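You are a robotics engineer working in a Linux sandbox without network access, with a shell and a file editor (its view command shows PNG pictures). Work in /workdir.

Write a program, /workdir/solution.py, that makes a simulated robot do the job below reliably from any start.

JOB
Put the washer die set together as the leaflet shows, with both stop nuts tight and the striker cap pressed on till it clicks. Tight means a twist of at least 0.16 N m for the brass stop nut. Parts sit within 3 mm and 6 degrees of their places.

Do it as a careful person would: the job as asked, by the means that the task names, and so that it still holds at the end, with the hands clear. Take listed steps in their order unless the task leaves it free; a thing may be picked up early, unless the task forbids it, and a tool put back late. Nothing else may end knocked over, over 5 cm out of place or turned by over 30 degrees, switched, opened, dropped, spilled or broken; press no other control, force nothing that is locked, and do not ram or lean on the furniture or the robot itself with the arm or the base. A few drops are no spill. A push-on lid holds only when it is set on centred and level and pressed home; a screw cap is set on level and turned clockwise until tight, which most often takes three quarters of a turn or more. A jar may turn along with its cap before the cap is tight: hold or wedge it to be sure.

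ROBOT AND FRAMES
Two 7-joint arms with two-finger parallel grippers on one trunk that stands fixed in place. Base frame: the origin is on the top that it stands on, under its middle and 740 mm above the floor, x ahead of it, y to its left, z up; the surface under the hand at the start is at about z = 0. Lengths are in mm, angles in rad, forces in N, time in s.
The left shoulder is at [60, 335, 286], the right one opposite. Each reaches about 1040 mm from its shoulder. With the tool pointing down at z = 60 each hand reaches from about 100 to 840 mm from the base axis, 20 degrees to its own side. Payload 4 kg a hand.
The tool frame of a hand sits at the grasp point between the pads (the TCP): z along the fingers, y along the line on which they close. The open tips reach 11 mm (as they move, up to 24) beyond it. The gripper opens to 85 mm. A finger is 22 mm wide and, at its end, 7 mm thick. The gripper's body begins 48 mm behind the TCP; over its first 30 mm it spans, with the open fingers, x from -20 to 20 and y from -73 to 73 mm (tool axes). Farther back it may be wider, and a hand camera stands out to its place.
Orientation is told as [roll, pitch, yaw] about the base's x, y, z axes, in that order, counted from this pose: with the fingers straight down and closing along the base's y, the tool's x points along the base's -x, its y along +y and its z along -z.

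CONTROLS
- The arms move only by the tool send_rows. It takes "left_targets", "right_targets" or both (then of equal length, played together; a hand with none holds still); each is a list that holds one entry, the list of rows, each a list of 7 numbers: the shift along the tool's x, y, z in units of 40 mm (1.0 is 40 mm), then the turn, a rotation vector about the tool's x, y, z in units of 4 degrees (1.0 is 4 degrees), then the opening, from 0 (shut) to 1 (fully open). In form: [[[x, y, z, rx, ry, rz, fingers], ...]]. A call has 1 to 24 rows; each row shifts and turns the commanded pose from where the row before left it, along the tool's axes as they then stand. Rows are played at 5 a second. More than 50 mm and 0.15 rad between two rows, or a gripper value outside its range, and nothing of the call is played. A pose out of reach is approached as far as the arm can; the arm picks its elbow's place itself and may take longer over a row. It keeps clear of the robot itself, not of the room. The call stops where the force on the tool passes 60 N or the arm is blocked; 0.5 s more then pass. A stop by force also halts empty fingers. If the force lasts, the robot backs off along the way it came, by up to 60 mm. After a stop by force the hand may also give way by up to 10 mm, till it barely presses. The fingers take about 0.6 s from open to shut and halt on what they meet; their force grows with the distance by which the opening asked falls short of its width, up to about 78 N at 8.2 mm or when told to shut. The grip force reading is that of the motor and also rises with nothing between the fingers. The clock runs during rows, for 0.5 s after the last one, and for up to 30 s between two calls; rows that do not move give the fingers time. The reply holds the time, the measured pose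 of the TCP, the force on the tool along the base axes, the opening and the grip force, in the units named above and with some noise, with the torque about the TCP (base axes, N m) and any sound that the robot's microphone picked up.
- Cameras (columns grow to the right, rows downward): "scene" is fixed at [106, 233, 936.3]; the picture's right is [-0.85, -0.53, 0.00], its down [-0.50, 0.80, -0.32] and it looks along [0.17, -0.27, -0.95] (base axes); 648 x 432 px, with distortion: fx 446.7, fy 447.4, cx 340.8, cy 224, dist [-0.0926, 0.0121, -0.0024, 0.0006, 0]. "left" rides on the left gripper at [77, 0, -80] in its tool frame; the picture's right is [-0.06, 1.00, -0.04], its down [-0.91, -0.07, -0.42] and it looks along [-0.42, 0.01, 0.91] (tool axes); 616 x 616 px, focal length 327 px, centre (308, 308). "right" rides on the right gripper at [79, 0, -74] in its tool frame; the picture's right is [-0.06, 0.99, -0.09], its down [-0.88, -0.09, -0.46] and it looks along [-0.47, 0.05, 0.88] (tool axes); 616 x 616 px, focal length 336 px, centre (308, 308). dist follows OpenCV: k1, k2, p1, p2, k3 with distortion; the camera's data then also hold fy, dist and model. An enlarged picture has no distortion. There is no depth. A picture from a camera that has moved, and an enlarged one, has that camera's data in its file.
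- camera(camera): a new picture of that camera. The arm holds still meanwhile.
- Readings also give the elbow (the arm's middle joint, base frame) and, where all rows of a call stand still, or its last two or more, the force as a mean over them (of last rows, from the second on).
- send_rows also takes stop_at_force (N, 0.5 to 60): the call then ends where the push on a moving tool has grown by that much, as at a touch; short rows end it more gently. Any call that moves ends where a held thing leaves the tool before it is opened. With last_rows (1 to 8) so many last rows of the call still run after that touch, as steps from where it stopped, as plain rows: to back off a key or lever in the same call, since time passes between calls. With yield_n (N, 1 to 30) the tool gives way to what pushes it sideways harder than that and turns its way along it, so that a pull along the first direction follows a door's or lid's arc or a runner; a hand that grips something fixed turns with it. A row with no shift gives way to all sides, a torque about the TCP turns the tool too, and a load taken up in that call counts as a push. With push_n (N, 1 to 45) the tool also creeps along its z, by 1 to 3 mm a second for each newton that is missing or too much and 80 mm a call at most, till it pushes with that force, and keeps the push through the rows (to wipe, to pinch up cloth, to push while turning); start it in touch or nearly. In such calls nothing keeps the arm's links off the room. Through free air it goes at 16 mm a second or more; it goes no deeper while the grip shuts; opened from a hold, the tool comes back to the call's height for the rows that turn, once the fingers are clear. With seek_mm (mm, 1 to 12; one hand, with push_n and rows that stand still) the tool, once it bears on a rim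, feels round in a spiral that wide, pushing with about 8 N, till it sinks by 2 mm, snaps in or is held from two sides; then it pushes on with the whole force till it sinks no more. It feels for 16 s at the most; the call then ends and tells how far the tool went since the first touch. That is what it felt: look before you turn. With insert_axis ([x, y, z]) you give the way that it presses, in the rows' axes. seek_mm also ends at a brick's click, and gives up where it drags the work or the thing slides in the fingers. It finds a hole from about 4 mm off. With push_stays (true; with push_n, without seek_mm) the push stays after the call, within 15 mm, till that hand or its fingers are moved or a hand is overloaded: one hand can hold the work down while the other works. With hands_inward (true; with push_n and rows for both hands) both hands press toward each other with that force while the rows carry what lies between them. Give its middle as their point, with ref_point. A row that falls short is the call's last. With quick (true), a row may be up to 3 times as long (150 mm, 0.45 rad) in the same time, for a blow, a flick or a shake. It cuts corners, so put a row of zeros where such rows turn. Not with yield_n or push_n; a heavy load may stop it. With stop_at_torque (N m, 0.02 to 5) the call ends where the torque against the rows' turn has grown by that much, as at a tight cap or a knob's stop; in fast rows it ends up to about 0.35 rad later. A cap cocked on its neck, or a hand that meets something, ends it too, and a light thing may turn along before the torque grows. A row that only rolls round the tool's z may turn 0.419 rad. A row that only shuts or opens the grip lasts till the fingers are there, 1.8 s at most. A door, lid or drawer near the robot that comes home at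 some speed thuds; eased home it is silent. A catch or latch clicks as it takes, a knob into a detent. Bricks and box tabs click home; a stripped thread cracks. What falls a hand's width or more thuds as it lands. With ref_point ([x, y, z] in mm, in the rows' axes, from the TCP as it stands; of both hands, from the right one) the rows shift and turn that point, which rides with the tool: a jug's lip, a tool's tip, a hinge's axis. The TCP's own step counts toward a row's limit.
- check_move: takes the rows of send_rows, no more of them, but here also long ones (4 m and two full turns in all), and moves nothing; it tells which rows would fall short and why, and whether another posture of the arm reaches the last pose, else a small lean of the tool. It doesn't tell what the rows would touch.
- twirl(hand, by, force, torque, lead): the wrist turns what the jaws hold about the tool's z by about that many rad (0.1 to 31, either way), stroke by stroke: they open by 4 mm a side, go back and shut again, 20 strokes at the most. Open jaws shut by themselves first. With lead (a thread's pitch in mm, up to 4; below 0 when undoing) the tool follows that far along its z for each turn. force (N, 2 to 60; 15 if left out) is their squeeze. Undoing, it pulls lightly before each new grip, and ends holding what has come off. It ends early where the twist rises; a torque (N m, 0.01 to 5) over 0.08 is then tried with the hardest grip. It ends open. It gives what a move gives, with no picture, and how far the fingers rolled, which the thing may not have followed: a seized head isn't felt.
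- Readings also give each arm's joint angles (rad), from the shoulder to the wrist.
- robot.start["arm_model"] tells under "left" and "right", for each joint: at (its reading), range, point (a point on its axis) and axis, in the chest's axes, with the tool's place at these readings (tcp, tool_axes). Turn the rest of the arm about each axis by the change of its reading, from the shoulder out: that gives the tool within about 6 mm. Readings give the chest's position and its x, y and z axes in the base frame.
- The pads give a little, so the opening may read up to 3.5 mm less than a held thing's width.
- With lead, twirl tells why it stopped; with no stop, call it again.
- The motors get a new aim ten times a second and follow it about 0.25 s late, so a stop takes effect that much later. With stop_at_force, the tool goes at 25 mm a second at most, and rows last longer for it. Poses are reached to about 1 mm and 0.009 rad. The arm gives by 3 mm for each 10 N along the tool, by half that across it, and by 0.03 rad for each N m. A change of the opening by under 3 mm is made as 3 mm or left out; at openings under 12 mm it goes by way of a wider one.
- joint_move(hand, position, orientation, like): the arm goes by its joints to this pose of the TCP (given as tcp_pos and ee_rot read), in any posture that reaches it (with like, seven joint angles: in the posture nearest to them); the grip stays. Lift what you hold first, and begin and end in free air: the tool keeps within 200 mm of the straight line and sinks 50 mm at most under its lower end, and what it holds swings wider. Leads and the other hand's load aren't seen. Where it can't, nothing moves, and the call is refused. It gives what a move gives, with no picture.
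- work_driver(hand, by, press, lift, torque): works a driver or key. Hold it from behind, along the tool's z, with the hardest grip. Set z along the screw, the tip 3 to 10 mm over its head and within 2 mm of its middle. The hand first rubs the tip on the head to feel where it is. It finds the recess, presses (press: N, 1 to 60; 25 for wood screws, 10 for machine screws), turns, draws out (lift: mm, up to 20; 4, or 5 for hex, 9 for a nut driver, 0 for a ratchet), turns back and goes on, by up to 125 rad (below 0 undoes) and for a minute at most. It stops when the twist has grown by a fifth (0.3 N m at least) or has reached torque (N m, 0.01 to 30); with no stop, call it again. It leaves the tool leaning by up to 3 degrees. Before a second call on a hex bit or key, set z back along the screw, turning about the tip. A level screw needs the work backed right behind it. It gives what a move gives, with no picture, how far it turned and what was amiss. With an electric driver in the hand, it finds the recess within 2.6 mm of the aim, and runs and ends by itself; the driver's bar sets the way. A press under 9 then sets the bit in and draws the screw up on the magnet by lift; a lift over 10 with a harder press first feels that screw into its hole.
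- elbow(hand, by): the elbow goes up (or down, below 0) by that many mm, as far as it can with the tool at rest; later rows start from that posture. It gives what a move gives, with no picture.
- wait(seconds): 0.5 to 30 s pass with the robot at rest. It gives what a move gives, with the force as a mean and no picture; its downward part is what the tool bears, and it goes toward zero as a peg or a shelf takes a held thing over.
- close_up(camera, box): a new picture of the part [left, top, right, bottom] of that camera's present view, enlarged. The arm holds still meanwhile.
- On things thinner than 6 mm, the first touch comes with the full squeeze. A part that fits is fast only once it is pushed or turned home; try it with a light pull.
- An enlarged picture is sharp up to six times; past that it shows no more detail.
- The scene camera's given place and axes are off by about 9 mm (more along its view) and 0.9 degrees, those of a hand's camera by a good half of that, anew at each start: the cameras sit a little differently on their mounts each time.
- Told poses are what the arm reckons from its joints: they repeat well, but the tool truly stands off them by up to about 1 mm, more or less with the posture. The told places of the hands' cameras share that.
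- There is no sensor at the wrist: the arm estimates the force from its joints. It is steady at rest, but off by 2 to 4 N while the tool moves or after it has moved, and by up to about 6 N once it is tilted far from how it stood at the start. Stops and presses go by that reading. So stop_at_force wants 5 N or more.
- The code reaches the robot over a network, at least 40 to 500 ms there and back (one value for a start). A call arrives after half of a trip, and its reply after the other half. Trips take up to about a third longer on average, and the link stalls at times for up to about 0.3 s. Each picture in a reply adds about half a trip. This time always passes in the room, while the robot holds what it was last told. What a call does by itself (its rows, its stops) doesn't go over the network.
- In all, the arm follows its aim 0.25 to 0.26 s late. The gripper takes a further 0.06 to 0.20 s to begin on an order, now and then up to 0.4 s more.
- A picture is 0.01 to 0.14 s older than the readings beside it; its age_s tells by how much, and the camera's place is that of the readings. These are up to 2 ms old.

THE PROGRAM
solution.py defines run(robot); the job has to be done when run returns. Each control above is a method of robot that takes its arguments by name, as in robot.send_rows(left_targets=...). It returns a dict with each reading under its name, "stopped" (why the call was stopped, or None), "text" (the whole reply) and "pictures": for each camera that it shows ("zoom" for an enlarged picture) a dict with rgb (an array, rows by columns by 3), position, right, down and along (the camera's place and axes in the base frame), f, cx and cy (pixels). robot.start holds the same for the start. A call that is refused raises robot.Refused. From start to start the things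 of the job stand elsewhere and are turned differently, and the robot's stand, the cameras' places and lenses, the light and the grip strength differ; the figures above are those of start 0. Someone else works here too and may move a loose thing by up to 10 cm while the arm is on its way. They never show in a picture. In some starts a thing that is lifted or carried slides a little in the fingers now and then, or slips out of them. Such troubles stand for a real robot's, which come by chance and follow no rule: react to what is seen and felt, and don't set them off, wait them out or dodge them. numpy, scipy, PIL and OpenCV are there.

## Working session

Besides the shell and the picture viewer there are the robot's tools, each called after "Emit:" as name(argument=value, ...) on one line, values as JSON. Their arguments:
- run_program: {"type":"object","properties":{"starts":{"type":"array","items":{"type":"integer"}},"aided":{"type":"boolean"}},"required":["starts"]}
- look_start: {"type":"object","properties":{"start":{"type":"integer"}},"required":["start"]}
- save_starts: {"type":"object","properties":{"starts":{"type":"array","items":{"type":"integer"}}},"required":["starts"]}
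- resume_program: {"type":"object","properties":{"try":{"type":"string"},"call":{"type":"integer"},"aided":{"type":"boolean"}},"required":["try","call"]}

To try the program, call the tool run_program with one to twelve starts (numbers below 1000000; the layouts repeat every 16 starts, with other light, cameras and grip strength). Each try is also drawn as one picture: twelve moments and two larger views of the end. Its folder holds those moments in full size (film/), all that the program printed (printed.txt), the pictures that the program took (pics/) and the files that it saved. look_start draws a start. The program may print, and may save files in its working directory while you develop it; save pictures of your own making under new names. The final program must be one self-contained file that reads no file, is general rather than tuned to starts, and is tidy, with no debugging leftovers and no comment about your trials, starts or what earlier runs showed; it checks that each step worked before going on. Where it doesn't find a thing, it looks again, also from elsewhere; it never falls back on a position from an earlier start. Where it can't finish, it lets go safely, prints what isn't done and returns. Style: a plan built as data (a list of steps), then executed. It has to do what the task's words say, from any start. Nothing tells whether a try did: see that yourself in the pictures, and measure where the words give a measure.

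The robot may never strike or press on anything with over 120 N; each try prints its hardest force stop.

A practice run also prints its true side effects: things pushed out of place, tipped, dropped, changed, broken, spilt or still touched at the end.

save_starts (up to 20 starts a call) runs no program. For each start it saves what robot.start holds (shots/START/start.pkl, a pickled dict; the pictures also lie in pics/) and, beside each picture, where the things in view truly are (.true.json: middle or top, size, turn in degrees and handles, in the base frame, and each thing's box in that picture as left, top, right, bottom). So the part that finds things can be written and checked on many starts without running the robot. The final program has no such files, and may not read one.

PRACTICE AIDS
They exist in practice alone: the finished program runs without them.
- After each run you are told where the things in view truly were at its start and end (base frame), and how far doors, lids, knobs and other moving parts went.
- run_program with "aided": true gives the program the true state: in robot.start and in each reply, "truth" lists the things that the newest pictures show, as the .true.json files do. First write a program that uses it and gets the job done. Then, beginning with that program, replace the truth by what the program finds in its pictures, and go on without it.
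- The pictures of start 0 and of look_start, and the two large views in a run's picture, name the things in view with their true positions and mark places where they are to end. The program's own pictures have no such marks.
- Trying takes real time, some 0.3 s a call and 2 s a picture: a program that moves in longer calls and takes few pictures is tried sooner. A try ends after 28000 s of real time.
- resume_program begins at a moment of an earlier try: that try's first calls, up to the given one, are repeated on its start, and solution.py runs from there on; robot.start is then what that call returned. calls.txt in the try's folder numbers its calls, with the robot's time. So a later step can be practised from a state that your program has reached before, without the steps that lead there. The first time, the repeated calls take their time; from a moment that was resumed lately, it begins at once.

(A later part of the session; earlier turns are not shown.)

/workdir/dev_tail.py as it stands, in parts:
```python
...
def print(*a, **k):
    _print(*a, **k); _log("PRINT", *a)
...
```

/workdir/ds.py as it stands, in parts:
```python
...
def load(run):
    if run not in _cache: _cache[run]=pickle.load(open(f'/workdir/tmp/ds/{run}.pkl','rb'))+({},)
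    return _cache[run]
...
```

View /workdir/runs/029_start141/o112_check_seat_CAP.jpg

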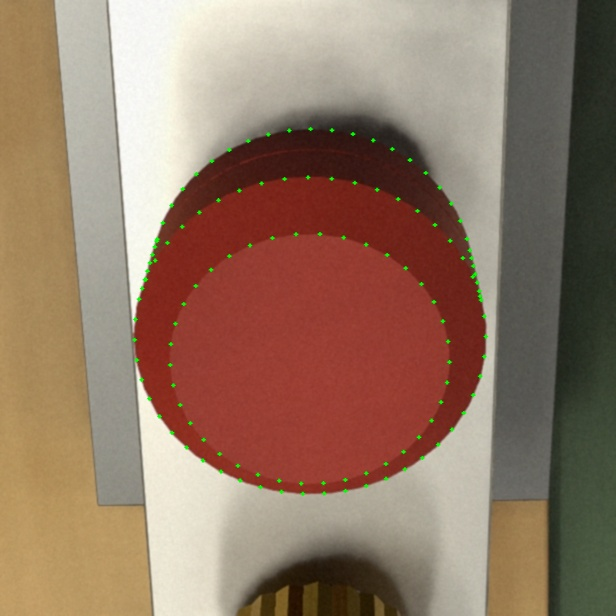

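```bash
cd /workdir && wc -l src/*.py && grep -n "def press_home" -A60 src/7_job.py
```

```text
  365 src/1_geometry.py
  220 src/2_vision.py
  284 src/3_search.py
  267 src/4_arm.py
   86 src/5_grasps.py
  231 src/6_bench.py
  371 src/7_job.py
 1824 total
301:def press_home(bench, seat):
302-    """Presses on the cap with the shut fingers, listens for the click and sees that it is down."""
303-    grasp = pose(FINGERS_DOWN, (seat.kind.shape.points[:, 2].max() + tip_reach(0)) * Z)
304-    hand, tool = reach_seated(bench, seat, grasp, (0, 0))
305-    if hand.feel(shift(-10 * Z) @ tool, 7, stride=3):
306-        hand.hold_still(15, push_n=PRESS_FORCE)
307-    hand.go(shift(STANDOFF * Z) @ tool, stride=10)
308-    hand.grip(FULL_GAP)
309-    check_seat(bench, hand, seat, 0)
310-    if not any(sound in either.sounds for either in bench.hands for sound in ("snap", "click")):
311-        raise Setback("the cap has not clicked")
312-    bench.fastened.add(seat)
313-
314-
315-@dataclass(frozen=True)
316-class Step:
317-    words: str
318-    action: Callable
319-    seat: Seat
320-
321-    def is_done(self, bench):
322-        return self.seat in (bench.fitted if self.action is fit_part else bench.fastened)
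323-
324-
325-RING_SEAT = Seat(DIE_RING, 0, 25, travel=10, pitch=30)
326-BRIDGE_SEAT = Seat(STRIPPER, 0, 36, travel=30, pitch=30)
327-SPRING_SEATS = [Seat(DIE_SPRING, side * POST_X, 54, travel=93, pitch=60) for side in SIDES]
328-PLATE_SEAT = Seat(PUNCH_PLATE, 0, 92, travel=33, pitch=30)
329-NUT_SEATS = [Seat(STOP_NUT, side * POST_X, 109.5, travel=16, pitch=30, proud=8) for side in SIDES]
330-PUNCH_SEAT = Seat(BLANKING_PUNCH, 0, 80, travel=56, pitch=45)
331-CAP_SEAT = Seat(STRIKER_CAP, 0, 119, travel=8, pitch=30, proud=2)
332-
333-PLAN = [
334-    Step("lay the die ring in the shoe", fit_part, RING_SEAT),
335-    Step("set the stripper bridge on its dowels", fit_part, BRIDGE_SEAT),
336-    Step("slip the first spring on its post", fit_part, SPRING_SEATS[0]),
337-    Step("slip the second spring on its post", fit_part, SPRING_SEATS[1]),
338-    Step("slide the punch plate on the posts", fit_part, PLATE_SEAT),
339-    Step("set the first stop nut on its stud", fit_part, NUT_SEATS[0]),
340-    Step("screw the first stop nut tight", screw_tight, NUT_SEATS[0]),
341-    Step("set the second stop nut on its stud", fit_part, NUT_SEATS[1]),
342-    Step("screw the second stop nut tight", screw_tight, NUT_SEATS[1]),
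343-    Step("put the punch through the plate", fit_part, PUNCH_SEAT),
344-    Step("set the striker cap on the punch", fit_part, CAP_SEAT),
345-    Step("press the striker cap home", press_home, CAP_SEAT),
346-]
347-TRIES = 12
348-
349-
350-def run(robot):
351-    """Works through the plan. After a setback it clears the hands, looks round and tries anew."""
352-    bench, setbacks = Bench(robot), Counter()
353-    steps, turn = PLAN, 0
354-    while steps and setbacks[steps[0]] < TRIES:
355-        step = steps[0]
356-        try:
357-            if turn or bench.leaflet is None:
358-                bench.survey([due.seat for due in steps if due.action is fit_part], turn)
359-            step.action(bench, step.seat)
360-            turn = 0
361-        except (Setback, robot.Refused) as setback:
```

```bash
cd /workdir && cat src/4_arm.py
```

```text
# ---------------------------------------------------------------- the arms

UPPER_ARM, FOREARM, WRIST_TO_TCP = 420.8, 314.3, 309.5
JOINT_LOW = np.array([-2.9, 0.1, -2.9, 0.25, -2.3, 0.2, -3.0])
JOINT_HIGH = np.array([2.9, 2.1, 2.9, 2.5, 2.3, 2.0, 3.0])
HAND_CORNERS = [(0, -35, 0), (0, 35, 0), (0, -60, -70), (0, 60, -70), (85, 0, -85),
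                (65, -50, -150), (65, 50, -150), (-35, 0, -110)]
POLE = (0, 0, 0), (-50, 0, 700)
FULL_GAP = 85.0
SWING_HEIGHT = 300.0
STROKE = 2.8


class Setback(Exception):
    """A try at something has failed; it may be tried anew."""


class Hand:
    """One arm with its gripper and camera."""

    def __init__(self, robot, name):
        self.robot, self.name = robot, name
        self.side = 1 if name == "left" else -1
        self.reply = robot.start
        self.aim = self.tool
        self.opening = min(self.gap, FULL_GAP)
        self.sounds = ""
        self.mishaps = []       # tool poses at which taking or leaving a part went wrong
        self.lens = Lens(robot.start["pictures"][name], self.tool)
        base = robot.start["arm_model"][name]["point"][0]
        self.shoulder = np.add(robot.start["chest position"], (base[0], base[1], 0))

    def reading(self, name):
        return np.array(self.reply[f"{self.name}_{name}"])

    @property
    def tool(self):
        turned = Rotation.from_euler("xyz", self.reading("ee_rot")).as_matrix()
        return pose(turned @ FINGERS_DOWN, self.reading("tcp_pos"))

    @property
    def gap(self):
        return float(self.reading("finger_gap"))

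    @property
    def roll(self):
        """The wrist's last joint, counted clockwise."""
        return self.side * self.reading("joint angles")[6]

    @property
    def holding(self):
        return self.gap > self.opening + 3 and self.reading("finger_force") > 8

    def postures(self, tools):
        """The best joint angles for each tool pose, and their strain (inf: out of reach)."""
        swivels = np.linspace(-0.8, 1.2, 11)
        tools = np.repeat(np.reshape(tools, (-1, 4, 4)), len(swivels), axis=0)
        swivel = np.resize(swivels, len(tools))
        wrist = tools[:, :3, 3] - WRIST_TO_TCP * tools[:, :3, 2] - self.shoulder
        cos = (norm(wrist) ** 2 - UPPER_ARM ** 2 - FOREARM ** 2) / (2 * UPPER_ARM * FOREARM)
        bend = np.arccos(np.clip(cos, -1, 1))
        rise = np.arctan2(FOREARM * np.sin(bend), UPPER_ARM + FOREARM * np.cos(bend))
        heading, dip = np.arctan2(wrist[:, 1], wrist[:, 0]), np.arccos(unit(wrist)[:, 2])
        upper = (Rotation.from_euler("ZYZ", np.c_[heading, dip, -self.side * swivel])
                 * Rotation.from_rotvec(np.outer(-rise, Y)))
        lower = upper * Rotation.from_rotvec(np.outer(bend, Y))
        flange = lower.inv() * Rotation.from_matrix(tools[:, :3, :3] * (-1, -1, 1))
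        joints = np.c_[upper.as_euler("ZYZ"), bend, flange.as_euler("ZYZ")]
        joints[:, ::2] *= self.side * np.array([-1, 1, 1, 1])
        margin = np.minimum(joints - JOINT_LOW, JOINT_HIGH - joints)
        strain = (np.maximum(0, 1 - margin / 0.45) ** 2).sum(1) + (swivel - 0.35) ** 2
        strain = np.where(margin.min(1) > 0, strain, np.inf).reshape(-1, len(swivels))
        best = np.arange(len(strain)) * len(swivels) + strain.argmin(1)
        return joints[best], strain.min(1)

    def strain(self, tools):
        """The strain of tool poses, with that of coming near the robot itself."""
        tools = np.reshape(tools, (-1, 4, 4))
        joints, strain = self.postures(tools)
        upper = Rotation.from_euler("ZY", joints[:, :2] * (-self.side, 1))
        elbow, foot = self.shoulder + upper.apply(UPPER_ARM * Z), self.shoulder * (1, 1, 0)
        *corners, neck, wrist = (tools[:, :3] @ (*point, 1)
                                 for point in (*HAND_CORNERS, -200 * Z, -WRIST_TO_TCP * Z))
        corners, arm = np.array(corners), np.array([neck, *np.linspace(wrist, elbow, 4)])
        rooms = [*off_line(corners, foot, self.shoulder), *off_line(corners, self.shoulder, elbow)]
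        for line in POLE, (foot * (1, -1, 1), foot * (1, -1, 1) + 450 * Z):
            rooms += [*off_line(corners, *line), *off_line(arm, *line) - 30]
        room = np.min(rooms, 0)
        return np.where(room > 60, strain + (np.maximum(0, 130 - room) / 30) ** 2, np.inf)

    def path(self, targets, stride, turn):
        """Poses in even steps through the targets; the wrist rolls the way that it has room for."""
        here, roll, result = self.aim, self.roll, []
        for target in targets:
            lean = swing(here[:3, 2], target[:3, 2])
            twist = spin_of((spin(lean) @ here[:3, :3]).T @ target[:3, :3])[2]
            (joints,), (strain,) = self.postures(target)
            if np.isfinite(strain) and abs(twist) > 0.3:
                twist += 2 * np.pi * round((self.side * joints[6] - roll - twist) / (2 * np.pi))
            count = int(max(apart(here, target) / stride, np.hypot(norm(lean), twist) / turn)) + 1
            for share in np.arange(1, count + 1) / count:
                result.append(pose(spin(share * lean) @ here[:3, :3] @ spin(share * twist * Z),
                                   (1 - share) * here[:3, 3] + share * target[:3, 3]))
            here, roll = target, roll + twist
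        return result

    def rows(self, poses):
        steps = [inverse(last) @ new for last, new in itertools.pairwise([self.aim, *poses])]
        rows = [np.r_[step[:3, 3] / 40, spin_of(step[:3, :3]) / np.radians(4),
                      self.opening / FULL_GAP].tolist() for step in steps]
        return {f"{self.name}_targets": [rows]}

    def order(self, control, aim=None, **arguments):
        """Calls a control, and keeps track of the pose that the arm is commanded to."""
        try:
            self.reply = control(**arguments)
        except self.robot.Refused as refusal:
            raise Setback(f"the {self.name} arm refused: {refusal}") from refusal
        self.sounds += str(self.reply.get("heard", ""))
        if aim is None or self.reply["stopped"] or apart(aim, self.tool) > 2.5:
            self.aim = self.tool
        else:
            error = inverse(aim) @ self.tool
            self.aim = aim @ nudge(0.5 * np.r_[error[:3, 3], spin_of(error[:3, :3])])

    def play(self, poses, **options):
        """Sends the poses as rows. Gives the reason if the arm stopped on the way."""
        for first in range(0, len(poses), 24):
            batch = poses[first:first + 24]
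            self.order(self.robot.send_rows, batch[-1], **self.rows(batch), **options)
            if self.reply["stopped"]:
                break
        return self.reply["stopped"]

    def can_go(self, *targets):
        poses = self.path(targets, 1000, 0.8)
        return len(poses) <= 24 and "short" not in self.robot.check_move(**self.rows(poses))["text"]

    def go(self, *targets, stride=35):
        """Moves through free air, and comes to rest at the last target."""
        goal = targets[-1]
        for way, allowed in (targets, 1.5), ([goal], 1.5), ([goal], 3):
            stopped = self.play([*self.path(way, stride, 0.14), goal])
            if stopped:
                raise Setback(f"the {self.name} hand was stopped: {stopped}")
            error = inverse(goal) @ self.tool
            if max(norm(error[:3, 3]), 70 * norm(spin_of(error[:3, :3]))) < allowed:
                return
        raise Setback(f"the {self.name} hand fell short")

    def feel(self, target, force, stride=5):
        """Moves slowly toward the target. Tells whether it met something on the way."""
        return bool(self.play(self.path([target], stride, 0.05), stop_at_force=force))

    def hold_still(self, count, **options):
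        """Rows that stand still, for a push or a search by touch."""
        self.order(self.robot.send_rows, **self.rows([self.aim] * count), **options)

    def grip(self, opening):
        self.opening = float(np.clip(opening, 0, FULL_GAP))
        self.play([self.aim])

    def let_go(self, opening):
        """Opens the fingers. If a pad clings and pulls the hand aside, it grips and opens anew."""
        held, shut = self.tool, self.opening
        self.grip(opening)
        for _ in range(3):
            if norm((self.tool - held)[:2, 3]) > 2.2:
                self.grip(shut)
                self.grip(opening)

    def roll_back(self, angle):
        """Rolls the wrist anticlockwise by an angle, or as far as it has room."""
        angle = np.clip(self.roll + JOINT_HIGH[6] - 0.3, 0, angle)
        turns = np.linspace(0, -angle, int(angle / 0.25) + 2)[1:]
        self.play([self.aim @ pose(spin(turn * Z)) for turn in turns])

    def twirl(self, **options):
        """Turns a nut clockwise.

        That roll swings the right elbow toward the trunk, so the right arm winds up first and
        makes a single stroke.
        """
        by = 11 * STROKE
        if self.side < 0:
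            by = STROKE
            self.roll_back(STROKE)
        self.order(self.robot.twirl, hand=self.name, by=by, **options)
        self.opening = self.gap

    def tighten(self, opening, torque):
        """Grips, and rolls slowly clockwise. Tells whether the nut twice withstood the torque."""
        stalls, clear = 0, self.opening
        if self.roll > JOINT_HIGH[6] - 1.2:
            self.roll_back(1.2)
        self.grip(opening)
        for _ in range(7):
            if stalls < 2:
                before = self.tool
                roll = [self.aim @ pose(spin(0.014 * row * Z)) for row in range(1, 25)]
                stopped = self.play(roll, stop_at_torque=torque)
                turned = spin_of(before[:3, :3].T @ self.tool[:3, :3])[2]
                stalls = stalls + 1 if stopped and "torque" in stopped and turned < 0.03 else 0
        self.let_go(clear)
        return stalls == 2

    def withdraw(self):
        """Lowers whatever the fingers still hold until it bears, lets go, and rises."""
        if self.holding:
            self.feel(shift(-self.aim[2, 3] * Z) @ self.aim, 7, stride=4)
            self.let_go(self.gap + 12)
        if self.aim[2, 3] < SWING_HEIGHT - 10:
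            back = self.aim @ shift(-20 * Z)
            self.play(self.path([back, self.raised(SWING_HEIGHT, back)], 20, 0.14))
        self.grip(FULL_GAP)

    def raised(self, height, tool=None):
        tool = self.aim if tool is None else tool
        return shift(Z * max(0, height - tool[2, 3])) @ tool

    def swing_to(self, target):
        """Rises, then goes by the joints to a high pose, in the arm's best posture for it."""
        (joints,), (strain,) = self.postures(target)
        like = {"like": joints.tolist()} if np.isfinite(strain) else {}
        if self.aim[2, 3] < SWING_HEIGHT - 10:
            self.play(self.path([self.raised(SWING_HEIGHT)], 35, 0.14))
        angles = Rotation.from_matrix(target[:3, :3] @ FINGERS_DOWN).as_euler("xyz")
        try:
            self.order(self.robot.joint_move, target, hand=self.name,
                       position=target[:3, 3].tolist(), orientation=angles.tolist(), **like)
        except Setback:
            if not self.can_go(target):
                raise
            self.go(target)
        if self.reply["stopped"] or apart(self.tool, target) > 10:
            raise Setback(f"the {self.name} arm did not get round: {self.reply['stopped']}")

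    def approach(self, target):
        """Brings the empty hand to a pose from above."""
        lean = norm(spin_of(self.aim[:3, :3].T @ target[:3, :3]))
        if apart(self.aim, target) > 25 or lean > 0.3:
            self.swing_to(self.raised(SWING_HEIGHT, target))
        self.go(target)

    def park(self):
        rest = pose(spin(0.9 * self.side * Z) @ FINGERS_DOWN, (380, 560 * self.side, 330))
        if apart(self.tool, rest) > 20:
            self.swing_to(rest)

    def look(self, points=None, margin=10.0, screens=()):
        """A picture, enlarged round the points if there are any."""
        if points is not None:
            lens = self.lens
            local = carry(inverse(self.tool @ lens.mount @ lens.correction), points)
            depth = np.maximum(local[:, 2:], 30)
            pixels = lens.centre + lens.focal * local[:, :2] / depth
            low, high = pixels.min(0), pixels.max(0)
            side = int(max((high - low).max() + 2 * margin * lens.focal / depth.mean(), 130))
            if side < lens.size.min():
                corner = np.clip((low + high - side) / 2, 0, lens.size - side).astype(int)
                box = np.r_[corner, corner + side].tolist()
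                reply = self.robot.close_up(camera=self.name, box=box)
                return View(reply["pictures"]["zoom"], lens, self.gap, screens)
        reply = self.robot.camera(camera=self.name)
        return View(reply["pictures"][self.name], self.lens, self.gap, screens)
```

```bash
cd /workdir && cat src/7_job.py
```

```text
# ---------------------------------------------------------------- handling parts

SQUEEZE = 9.0                                   # how far under a part's width the fingers are sent
IN_FINGERS = (2, 0.3, 2, 0.02, 0.1, 0.02)       # the slack of a part held across its y axis
IN_SEAT = (0.5, 0.5, 2, 0.01, 0.01, 0.01)


@dataclass(frozen=True, eq=False)
class Seat:
    """A part's place in the die set."""
    kind: Kind
    x: float                # of the part's middle, in the shoe's frame
    z: float
    travel: float           # the way down from where the part first meets the assembly
    pitch: int              # how many degrees the fingers may stand off the part's axis
    proud: float = 0.0      # how far above its place the part rests until it is fastened

    def pose(self, raised=0.0):
        return shift((self.x, 0, self.z + raised))

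    def holds(self, placed, proud):
        """Tells whether a pose in the shoe's frame is in the seat, or at most proud above it."""
        x, y, z = placed[:3, 3] - self.pose()[:3, 3]
        square = tilt_of(placed) < 0.1 and (self.kind.round or abs(placed[1, 0]) < 0.1)
        return square and np.hypot(x, y) < 3 and -3 < z < proud + 3


class Load:
    """A part on its way, from the grasp to the release."""

    def __init__(self, bench, part, move):
        self.bench, self.part, self.move = bench, part, move
        self.hand, self.kind, self.grasp = bench.call(move.hand), part.kind, move.grasp

    @property
    def placed(self):
        return self.hand.tool @ inverse(self.grasp)

    def check_grip(self):
        if abs(self.hand.gap - self.move.width) > 4:
            raise Setback(f"the fingers do not hold the {self.kind.name}")

    def take(self):
        hand, kind, move = self.hand, self.kind, self.move
        hand.opening, hand.sounds = move.opening, ""
        hand.approach(move.source @ self.grasp @ shift(-STANDOFF * Z))
        view = hand.look(carry(move.source, kind.shape.points), 12, self.bench.things(self.part))
        merit, source = measure(kind, move.source, [view], slack=(1.5, 0.02))
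        if merit < LIKELY or apart(source, move.source) > 4:
            raise Setback(f"the {kind.name} is not where it was")
        eye, seen = view.frame[:3, 3], source[:3, 3]
        position = eye + (seen - eye) * norm(move.source[:3, 3] - eye) / norm(seen - eye)
        tool = pose(move.source[:3, :3], position) @ self.grasp
        hand.go(tool @ shift(-30 * Z))
        if hand.feel(tool, 10, stride=3) and apart(hand.tool, tool) > 2:
            raise Setback(f"the fingers met something on their way to the {kind.name}")
        hand.grip(move.width - SQUEEZE)
        if abs(hand.gap - move.width) > 4:
            hand.grip(move.opening)
            raise Setback(f"the fingers missed the {kind.name}")

    def bring_to(self, target):
        """Carries the part to a pose, no higher than it takes to clear what is on the way."""
        hand, tool = self.hand, target @ self.grasp
        hang = max((place @ self.grasp)[2, 3] - self.kind.shape.lowest(place)
                   for place in (self.placed, target))
        height = self.bench.headroom(hand.aim, tool) + hang
        hand.go(hand.raised(min(height, hand.aim[2, 3] + 30)), stride=10)
        way = hand.raised(height), hand.raised(height, tool), tool
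        if hand.can_go(*way):
            hand.go(*way, stride=25)
        else:
            hand.swing_to(hand.raised(SWING_HEIGHT, tool))
            hand.go(tool, stride=25)
        self.check_grip()

    def look_at(self):
        """Measures how the part sits in the fingers, where it may have slid or turned."""
        view, expected = self.hand.look(carry(self.placed, self.kind.shape.points), 12), self.placed
        merit, placed = measure(self.kind, expected, [view], slack=IN_FINGERS)
        if merit < SURE + 0.1:
            guesses = [view.tool @ nudge((x, 0, z, 0, pitch, 0)) @ inverse(self.grasp)
                       for x in (-6, 0, 6) for z in (-5, 0, 5, 10) for pitch in (-0.3, 0, 0.3)]
            _, guess = best_of(measure(self.kind, guess, [view], reaches=(3, 1.5, 0.8),
                                       slack=IN_FINGERS) for guess in guesses)
            merit, placed = best_of([(merit + 0.03, placed),
                                     measure(self.kind, guess, [view], slack=IN_FINGERS)])
        if merit < LIKELY:
            raise Setback(f"the {self.kind.name} cannot be made out in the fingers")
        self.grasp = inverse(placed) @ view.tool

    def line_up(self, seat, place):
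        """Brings the part just above its way into the seat. Gives the tool's pose at the seat."""
        bench, hand, shape = self.bench, self.hand, self.kind.shape
        hover = shift(max(seat.travel + 15, 40) * Z) @ bench.shoe @ place
        if shape.radius > POST_X:       # a long part would hide the shoe from the camera
            hover = hover @ shift(-np.sign(hover[0, 1]) * shape.radius * Y)
        self.bring_to(hover)
        if not bench.follow_shoe([hand.look(carry(bench.shoe, SHOE.points), 10,
                                            [(shape, self.placed)])]):
            raise Setback("the die shoe is not where it was")
        self.look_at()
        seated = bench.shoe @ place @ self.grasp
        ends, rest = (clearance(piece, seated, bench.obstacles(self.part))
                      for piece in hand.lens.hand_shapes(self.move.width))
        if ends < -0.5 or rest < 2:
            raise Setback(f"the {self.kind.name} has slid too far in the fingers")
        hand.go(shift((seat.travel + 15) * Z) @ seated, shift((seat.travel + 5) * Z) @ seated,
                stride=12)
        return seated

    def lower(self, tool, force, beyond):
        """Goes down by touch until the part bears. Gives how far the tool stays above its pose."""
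        self.hand.feel(shift(-beyond * Z) @ tool, force, stride=2.5)
        self.check_grip()
        return self.hand.tool[2, 3] - tool[2, 3]

    def enter(self, seat):
        """Lowers the part into its seat. Where it catches, it is lifted and lined up anew."""
        place = inverse(self.bench.shoe) @ self.move.target
        for again in False, True, True:
            seated = self.line_up(seat, place)
            short = self.lower(seated, 12, beyond=2)
            if short > seat.proud + 2.5:
                if again:
                    down = -self.hand.aim[2, :3]
                    self.hand.hold_still(4, push_n=10, seek_mm=5, insert_axis=down.tolist())
                    seated[:2, 3] = self.hand.tool[:2, 3]
                short = self.lower(seated, 30 if short < seat.travel - 3 else 12, beyond=10)
            if short < seat.proud + 2.5:
                return
        raise Setback(f"the {self.kind.name} catches {short:.0f} mm above its seat")

    def set_down(self, target):
        self.bring_to(shift(25 * Z) @ target)
        self.lower(target @ self.grasp, 7, beyond=8)

    def release(self):
        self.hand.let_go(self.move.opening)
        self.hand.go(self.hand.aim @ shift(-STANDOFF * Z), stride=15)

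    def deliver(self, seat=None):
        """Takes the part to its seat or to the move's target; failing that, back where it lay."""
        hand, move = self.hand, self.move
        try:
            self.take()
        except Setback:
            hand.mishaps.append(move.source @ move.grasp)
            raise
        try:
            self.enter(seat) if seat else self.set_down(move.target)
        except Setback:
            if hand.holding:
                hand.mishaps.append(move.target @ move.grasp)
                self.set_down(move.source)
                self.release()
            else:
                self.bench.last_seen[self.kind] = self.placed[:3, 3]
            raise
        self.release()


def hover_over(hand, kind, placed, grasp, gaps, obstacles):
    """Brings an empty hand above a part. Gives the tool's pose at the part."""
    _, place = handiest(hand, kind.likenesses(placed), grasp, gaps, obstacles)
    if place is None:
        raise Setback(f"the fingers cannot get at the {kind.name}")
    hand.opening = gaps[1]
    hand.approach(place @ grasp @ shift(-STANDOFF * Z))
    return place @ grasp


def drag_clear(bench, part):
    """Draws a hemmed-in part toward more room, with the finger tips pressed on its top."""
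    kind, obstacles = part.kind, bench.obstacles(part)
    others = [thing for thing in obstacles if thing[0] is not GROUND]

    def worth(way):
        if any(clearance(kind.shape, shift(share * way + 3 * Z) @ part.placed, obstacles) < -1.5
               for share in (0.33, 0.67, 1)):
            return -np.inf
        return clearance(kind.shape, shift(way) @ part.placed, others, 30) - 0.1 * norm(way)

    ways = [spin(turn * np.pi / 8 * Z) @ X * length for turn in range(16) for length in (25, 45)]
    way = max(ways, key=worth)
    heading = np.arctan2(part.placed[1, 0], part.placed[0, 0])
    top = pose(spin(heading * Z), part.placed[:3, 3])
    top[2, 3] = carry(part.placed, kind.shape.points)[:, 2].max()
    hand = bench.nearest_hand(top[:3, 3])
    tool = hover_over(hand, kind, top, pose(FINGERS_DOWN, tip_reach(14) * Z), (14, 14), obstacles)
    if hand.feel(shift(-15 * Z) @ tool, 7, stride=2.5):
        hand.play([hand.aim] * 4 + hand.path([shift(way) @ hand.aim], 3, 0.1), push_n=15)
    hand.go(shift(STANDOFF * Z) @ hand.aim, stride=15)
    part.placed = shift(0.7 * way) @ part.placed


def plan_aside(bench, part):
    """A move to where there is room, or None: upright, else on its side, else upside down."""
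    kind, spots = part.kind, bench.free_spots(part)
    grasps = grasps_for(kind, 180) + end_grasps(kind)
    for tilt in 0, np.pi / 2, np.pi:
        on_side = tilt == np.pi / 2
        axes = [X, Y] if on_side and not kind.round else [X]
        yaws = np.arange(8) * np.pi / 4 if on_side or not kind.round else [0]
        rotations = [spin(yaw * Z) @ spin(tilt * axis) for axis in axes for yaw in yaws]
        goals = [pose(rotation, spot - kind.shape.lowest(pose(rotation)) * Z)
                 for rotation in rotations for spot in spots]
        move = plan_move(bench.hands, kind, part.placed, goals, bench.obstacles(part), grasps)
        if move:
            return move
    return None


def make_room(bench, part):
    """Sets an awkward part aside; failing that, a neighbour; failing that, drags the part."""
    for one in part, *bench.neighbours(part):
        if one is not part:
            bench.refresh(one)
        move = plan_aside(bench, one)
        if move:
            Load(bench, one, move).deliver()
            one.placed = move.target
            return
    drag_clear(bench, part)


def check_seat(bench, hand, seat, proud):
    """Looks whether a part is in its seat, or at most proud above it, and notes the answer."""
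    kind, expected = seat.kind, seat.pose(proud)
    bench.fitted.pop(seat, None)
    screens = bench.things()
    view = hand.look(carry(bench.shoe @ expected, kind.shape.points), 15, screens)
    merit, placed = measure(kind, bench.shoe @ expected, [view], slack=IN_SEAT)
    if merit < LIKELY or not seat.holds(inverse(bench.shoe) @ kind.righted(placed), proud):
        raise Setback(f"the {kind.name} is not to be seen in its seat")
    bench.fitted[seat] = expected


# ---------------------------------------------------------------- the steps

THREAD_PITCH, RUNNING_TWIST, TIGHT_TWIST, PRESS_FORCE = 1.25, 0.08, 0.4, 45


def fit_part(bench, seat):
    """Fetches a part, by way of a better place if it lies awkwardly, and seats it."""
    kind, goal = seat.kind, bench.shoe @ seat.pose()
    if not bench.parts(kind):
        raise Setback(f"no {kind.name} was found")
    part = min(bench.parts(kind), key=lambda part: apart(part.placed, goal))
    for _ in range(4):
        bench.refresh(part)
        if seat.holds(inverse(bench.shoe) @ part.placed, seat.proud):
            bench.loose.remove(part)
            bench.fitted[seat] = seat.pose(seat.proud)
            return
        move = plan_move(bench.hands, kind, part.placed, [goal], bench.obstacles(part),
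                         grasps_for(kind, seat.pitch))
        if move:
            Load(bench, part, move).deliver(seat)
            bench.loose.remove(part)
            check_seat(bench, move.hand, seat, seat.proud)
            return
        make_room(bench, part)
    raise Setback(f"the {kind.name} still lies awkwardly")


def reach_seated(bench, seat, grasp, gaps):
    """Brings the nearer hand above a seated part. Gives the hand and its pose at the part."""
    placed = bench.shoe @ bench.fitted[seat]
    hand = bench.call(min(bench.hands, key=lambda hand: apart(hand.tool, placed)))
    obstacles = [thing for thing in bench.obstacles() if thing[0] is not seat.kind.shape]
    return hand, hover_over(hand, seat.kind, placed, grasp, gaps, obstacles)


def screw_tight(bench, seat):
    """Runs a nut lightly down its stud, turns it tight, and sees that it is down."""
    _, grasp, width = grasps_for(seat.kind, 0)[0]
    hand, _ = reach_seated(bench, seat, grasp, (width, width + 18))
    raised, twist = seat.proud, RUNNING_TWIST
    for _ in range(24):
        middle = (bench.shoe @ seat.pose(raised) @ grasp)[:3, 3]
        upright = spin(swing(hand.aim[:3, 2], -Z)) @ hand.aim[:3, :3]
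        if hand.feel(pose(upright, middle), 10):
            raise Setback("the fingers met something on their way to the nut")
        hand.twirl(force=20, torque=twist, lead=THREAD_PITCH)
        raised = max(0, raised - hand.reply["fingers rolled"] * THREAD_PITCH / (2 * np.pi))
        if hand.reply["stopped"]:
            if hand.tighten(width - SQUEEZE, TIGHT_TWIST):
                break
            twist = min(2 * twist, TIGHT_TWIST)
    else:
        del bench.fitted[seat]
        raise Setback("the nut does not come tight")
    hand.go(shift(STANDOFF * Z) @ hand.aim, stride=15)
    check_seat(bench, hand, seat, 0)
    bench.fastened.add(seat)


def press_home(bench, seat):
    """Presses on the cap with the shut fingers, listens for the click and sees that it is down."""
    grasp = pose(FINGERS_DOWN, (seat.kind.shape.points[:, 2].max() + tip_reach(0)) * Z)
    hand, tool = reach_seated(bench, seat, grasp, (0, 0))
    if hand.feel(shift(-10 * Z) @ tool, 7, stride=3):
        hand.hold_still(15, push_n=PRESS_FORCE)
    hand.go(shift(STANDOFF * Z) @ tool, stride=10)
    hand.grip(FULL_GAP)
    check_seat(bench, hand, seat, 0)
    if not any(sound in either.sounds for either in bench.hands for sound in ("snap", "click")):
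        raise Setback("the cap has not clicked")
    bench.fastened.add(seat)


@dataclass(frozen=True)
class Step:
    words: str
    action: Callable
    seat: Seat

    def is_done(self, bench):
        return self.seat in (bench.fitted if self.action is fit_part else bench.fastened)


RING_SEAT = Seat(DIE_RING, 0, 25, travel=10, pitch=30)
BRIDGE_SEAT = Seat(STRIPPER, 0, 36, travel=30, pitch=30)
SPRING_SEATS = [Seat(DIE_SPRING, side * POST_X, 54, travel=93, pitch=60) for side in SIDES]
PLATE_SEAT = Seat(PUNCH_PLATE, 0, 92, travel=33, pitch=30)
NUT_SEATS = [Seat(STOP_NUT, side * POST_X, 109.5, travel=16, pitch=30, proud=8) for side in SIDES]
PUNCH_SEAT = Seat(BLANKING_PUNCH, 0, 80, travel=56, pitch=45)
CAP_SEAT = Seat(STRIKER_CAP, 0, 119, travel=8, pitch=30, proud=2)

PLAN = [
    Step("lay the die ring in the shoe", fit_part, RING_SEAT),
    Step("set the stripper bridge on its dowels", fit_part, BRIDGE_SEAT),
    Step("slip the first spring on its post", fit_part, SPRING_SEATS[0]),
    Step("slip the second spring on its post", fit_part, SPRING_SEATS[1]),
    Step("slide the punch plate on the posts", fit_part, PLATE_SEAT),
    Step("set the first stop nut on its stud", fit_part, NUT_SEATS[0]),
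    Step("screw the first stop nut tight", screw_tight, NUT_SEATS[0]),
    Step("set the second stop nut on its stud", fit_part, NUT_SEATS[1]),
    Step("screw the second stop nut tight", screw_tight, NUT_SEATS[1]),
    Step("put the punch through the plate", fit_part, PUNCH_SEAT),
    Step("set the striker cap on the punch", fit_part, CAP_SEAT),
    Step("press the striker cap home", press_home, CAP_SEAT),
]
TRIES = 12


def run(robot):
    """Works through the plan. After a setback it clears the hands, looks round and tries anew."""
    bench, setbacks = Bench(robot), Counter()
    steps, turn = PLAN, 0
    while steps and setbacks[steps[0]] < TRIES:
        step = steps[0]
        try:
            if turn or bench.leaflet is None:
                bench.survey([due.seat for due in steps if due.action is fit_part], turn)
            step.action(bench, step.seat)
            turn = 0
        except (Setback, robot.Refused) as setback:
            print(f"{step.words}: {setback}")
            setbacks[step] += 1
            turn = setbacks[step]
            bench.clear_hands()
        steps = [step for step in PLAN if not step.is_done(bench)]
    bench.clear_hands()
    if steps:
        print("Not done: " + "; ".join(step.words for step in steps))
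    else:
        print("The die set is together.")
```

```bash
cd /workdir && tail -22 runs/029_start141/calls.txt | cut -c1-220; cat forresume.sh; cat build.sh; cat > tmp/x.py <<'E'
import pickle, numpy as np
for r in ['029_start141','029_start139','029_start140']:
    start, calls = pickle.load(open(f'runs/{r}/rec.pkl','rb'))
    print(r, len(calls))
    for i,(c,kw,rep) in list(enumerate(calls))[-26:]:
        if 'left_tcp_pos' in rep:
            h = 'left' if 'left_targets' in kw or kw.get('hand')=='left' else 'right'
            print(i+1,c,h,{k:v for k,v in kw.items() if k in('stop_at_force','push_n')},rep[h+'_tcp_pos'],rep[h+'_ft_force'],rep[h+'_finger_gap'],rep.get('heard'),(rep['stopped'] or '')[:40])
E
python3 - < tmp/x.py
```

```text
410 1319.1 s send_rows
411 1320.1 s send_rows
412 1320.2 s close_up
413 1321.0 s close_up
414 1322.5 s send_rows
415 1324.2 s send_rows
416 1325.8 s send_rows
417 1327.4 s send_rows
418 1328.4 s send_rows
419 1328.5 s close_up
420 1330.2 s send_rows
421 1335.9 s joint_move
422 1337.2 s send_rows
423 1341.6 s send_rows
424 1345.2 s send_rows
425 1347.0 s send_rows
426 1348.1 s send_rows
427 1349.5 s send_rows
428 1349.6 s close_up
429 1350.9 s send_rows
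430 1352.8 s send_rows
431 1353.5 s send_rows
sed -i 's/self.lens = Lens(robot.start\["pictures"\]\[name\], self.tool)/self.lens = Lens(robot.camera(camera=name)["pictures"][name], self.tool)/' /workdir/solution.py
#!/bin/bash
cd /workdir; cat src/[0-9]*.py > core.py; cp core.py solution.py
if [ -n "$1" ]; then cat dev_tail.py >> solution.py; fi
if [ "$1" = stress ]; then cat stress_tail.py >> solution.py; fi
python3 -c "import solution"
029_start141 431
406 send_rows right {'stop_at_force': 10} [287.8, -188.5, 33.8] [-1.5, 1.1, 0.6] 57.6 None 
407 send_rows right {} [287.8, -188.5, 34.0] [-1.3, 1.1, 0.9] 38.8 None 
408 send_rows right {} [288.0, -189.1, 63.7] [-1.0, -1.4, 1.4] 38.8 None 
410 send_rows right {} [362.1, -19.3, 181.3] [0.1, -0.2, 1.2] 38.8 None 
411 send_rows right {} [363.0, -20.1, 179.9] [-0.4, 0.1, 2.0] 38.8 None 
414 send_rows right {} [363.7, -18.9, 153.8] [-1.6, -1.6, 1.3] 38.8 None 
415 send_rows right {'stop_at_force': 12} [364.1, -18.7, 142.8] [-1.9, -2.2, 11.4] 38.8 None 
416 send_rows right {} [364.1, -18.7, 143.0] [-1.1, -0.2, 1.9] 57.2 None 
417 send_rows right {} [376.0, -19.0, 182.7] [-0.1, -0.8, 2.8] 57.2 None 
418 send_rows right {} [376.3, -19.0, 185.9] [-0.1, -0.5, 1.2] 57.2 None 
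420 send_rows right {} [375.8, -19.5, 300.5] [-0.2, -0.6, 0.0] 0.0 None 
421 joint_move right {} [360.3, -19.5, 300.0] [-0.6, 0.0, 0.8] 0.0 None 
422 send_rows right {} [359.7, -18.9, 206.4] [-1.2, 0.1, 2.5] 0.0 None 
423 send_rows right {'stop_at_force': 7} [359.7, -18.5, 161.7] [-1.2, -1.0, 0.4] 0.0 snap stopped in row 19 (right hand): the forc
424 send_rows right {'push_n': 45} [359.8, -18.1, 161.4] [-7.6, -11.3, 45.0] 0.0 None 
425 send_rows right {} [360.3, -19.6, 187.0] [-1.3, -0.8, 1.3] 0.0 None 
426 send_rows right {} [360.3, -20.2, 205.9] [-0.8, -2.2, 0.1] 0.0 None 
427 send_rows right {} [360.7, -19.8, 206.0] [-0.9, -1.4, 0.3] 85.2 None 
429 send_rows left {} [380.2, 560.1, 329.7] [0.9, 0.3, -1.2] 84.8 None 
430 send_rows right {} [360.5, -19.9, 300.3] [-1.2, -0.2, 0.7] 85.2 None 
431 send_rows right {} [360.7, -20.0, 299.8] [-1.1, 0.1, 1.0] 85.2 None 
029_start139 395
370 send_rows right {} [475.0, -40.0, 77.3] [-0.5, -1.3, 0.6] 56.7 None 
372 send_rows right {} [474.3, -39.8, 62.4] [-0.1, -0.4, 1.2] 56.7 None 
373 send_rows right {'stop_at_force': 10} [474.4, -39.9, 32.3] [-0.2, -0.2, 0.1] 56.7 None 
374 send_rows right {} [474.2, -38.7, 32.4] [-0.3, 0.1, 0.5] 38.9 None 
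375 send_rows right {} [474.5, -39.4, 62.9] [0.2, -0.7, 0.1] 38.9 None 
377 send_rows right {} [393.2, -65.4, 180.5] [-0.4, 0.5, 0.0] 38.9 None 
380 send_rows right {} [392.5, -65.0, 153.4] [0.7, -0.3, 1.5] 38.9 None 
381 send_rows right {'stop_at_force': 12} [393.4, -65.3, 141.4] [-0.6, -1.2, 8.3] 38.9 None 
382 send_rows right {} [393.3, -65.3, 141.5] [0.4, -0.8, 1.0] 57.5 None 
383 send_rows right {} [394.2, -66.8, 182.5] [-0.9, -0.8, 0.0] 57.5 None 
384 send_rows right {} [393.7, -65.6, 187.0] [0.0, -0.8, 0.6] 57.5 None 
386 send_rows right {} [392.5, -66.1, 204.6] [0.4, 0.1, 1.4] 0.0 None 
387 send_rows right {'stop_at_force': 7} [393.1, -66.2, 158.2] [0.7, 0.0, 0.5] 0.0 snap stopped in row 18 (right hand): the forc
388 send_rows right {'push_n': 45} [393.9, -65.3, 157.6] [-3.6, -8.4, 43.9] 0.0 None 
389 send_rows right {} [391.9, -66.7, 184.3] [-0.3, -0.8, 0.7] 0.0 None 
390 send_rows right {} [393.0, -66.6, 204.5] [-0.1, -0.7, 0.2] 0.0 None 
391 send_rows right {} [393.0, -66.6, 204.5] [0.0, -0.7, 0.2] 85.3 None 
393 send_rows left {} [379.6, 559.3, 329.8] [0.5, 2.4, 2.2] 85.3 None 
394 send_rows right {} [392.7, -66.1, 300.1] [-1.3, 0.0, 1.4] 85.3 None 
395 send_rows right {} [393.1, -66.0, 299.9] [-1.2, 0.0, 1.6] 85.3 None 
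029_start140 350
326 send_rows left {} [428.3, 253.1, 64.4] [-1.7, 0.2, -0.6] 57.3 None 
327 send_rows left {'stop_at_force': 10} [428.1, 252.8, 34.5] [-2.9, 1.5, -0.6] 57.3 None 
328 send_rows left {} [428.1, 252.6, 34.7] [-2.2, 2.1, -0.8] 38.9 None 
329 send_rows left {} [428.6, 253.0, 65.1] [-2.6, -0.8, 0.2] 38.9 None 
331 send_rows left {} [393.6, 139.9, 177.4] [-1.0, -0.7, -1.0] 38.9 None 
332 send_rows left {} [377.7, 86.7, 182.5] [-3.4, 0.7, 0.1] 38.9 None 
335 send_rows left {} [378.0, 86.7, 155.2] [-3.8, 0.7, 1.0] 38.9 None 
336 send_rows left {'stop_at_force': 12} [378.3, 86.4, 143.4] [-2.0, 0.6, 8.0] 38.9 None 
337 send_rows left {} [378.1, 86.5, 143.6] [-1.7, -0.6, 0.7] 57.3 None 
338 send_rows left {} [378.3, 86.7, 185.7] [-2.4, 0.3, 0.3] 57.3 None 
339 send_rows left {} [378.3, 86.4, 187.7] [-2.6, 0.2, 0.4] 57.3 None 
341 send_rows left {} [377.1, 87.2, 208.9] [-2.5, 1.5, -0.1] 0.0 None 
342 send_rows left {'stop_at_force': 7} [377.3, 86.8, 163.5] [-3.3, 1.0, 1.4] 0.0 None stopped in row 18 (left hand): the force
343 send_rows left {'push_n': 45} [377.5, 86.7, 162.1] [-7.6, 8.8, 44.3] 0.0 snap 
344 send_rows left {} [376.8, 87.1, 188.8] [-2.9, -1.4, -1.6] 0.0 None 
345 send_rows left {} [377.1, 87.3, 209.0] [-3.0, 1.1, 1.2] 0.0 None 
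346 send_rows left {} [377.1, 87.3, 208.8] [-3.0, 1.2, 1.2] 85.1 None 
348 send_rows left {} [377.3, 87.4, 300.1] [-0.7, -0.4, 0.8] 85.1 None 
349 send_rows left {} [377.3, 87.4, 300.2] [-0.8, -0.5, 0.8] 85.1 None 
350 send_rows right {} [379.5, -560.0, 330.2] [1.5, 1.0, -0.1] 85.1 None 
```

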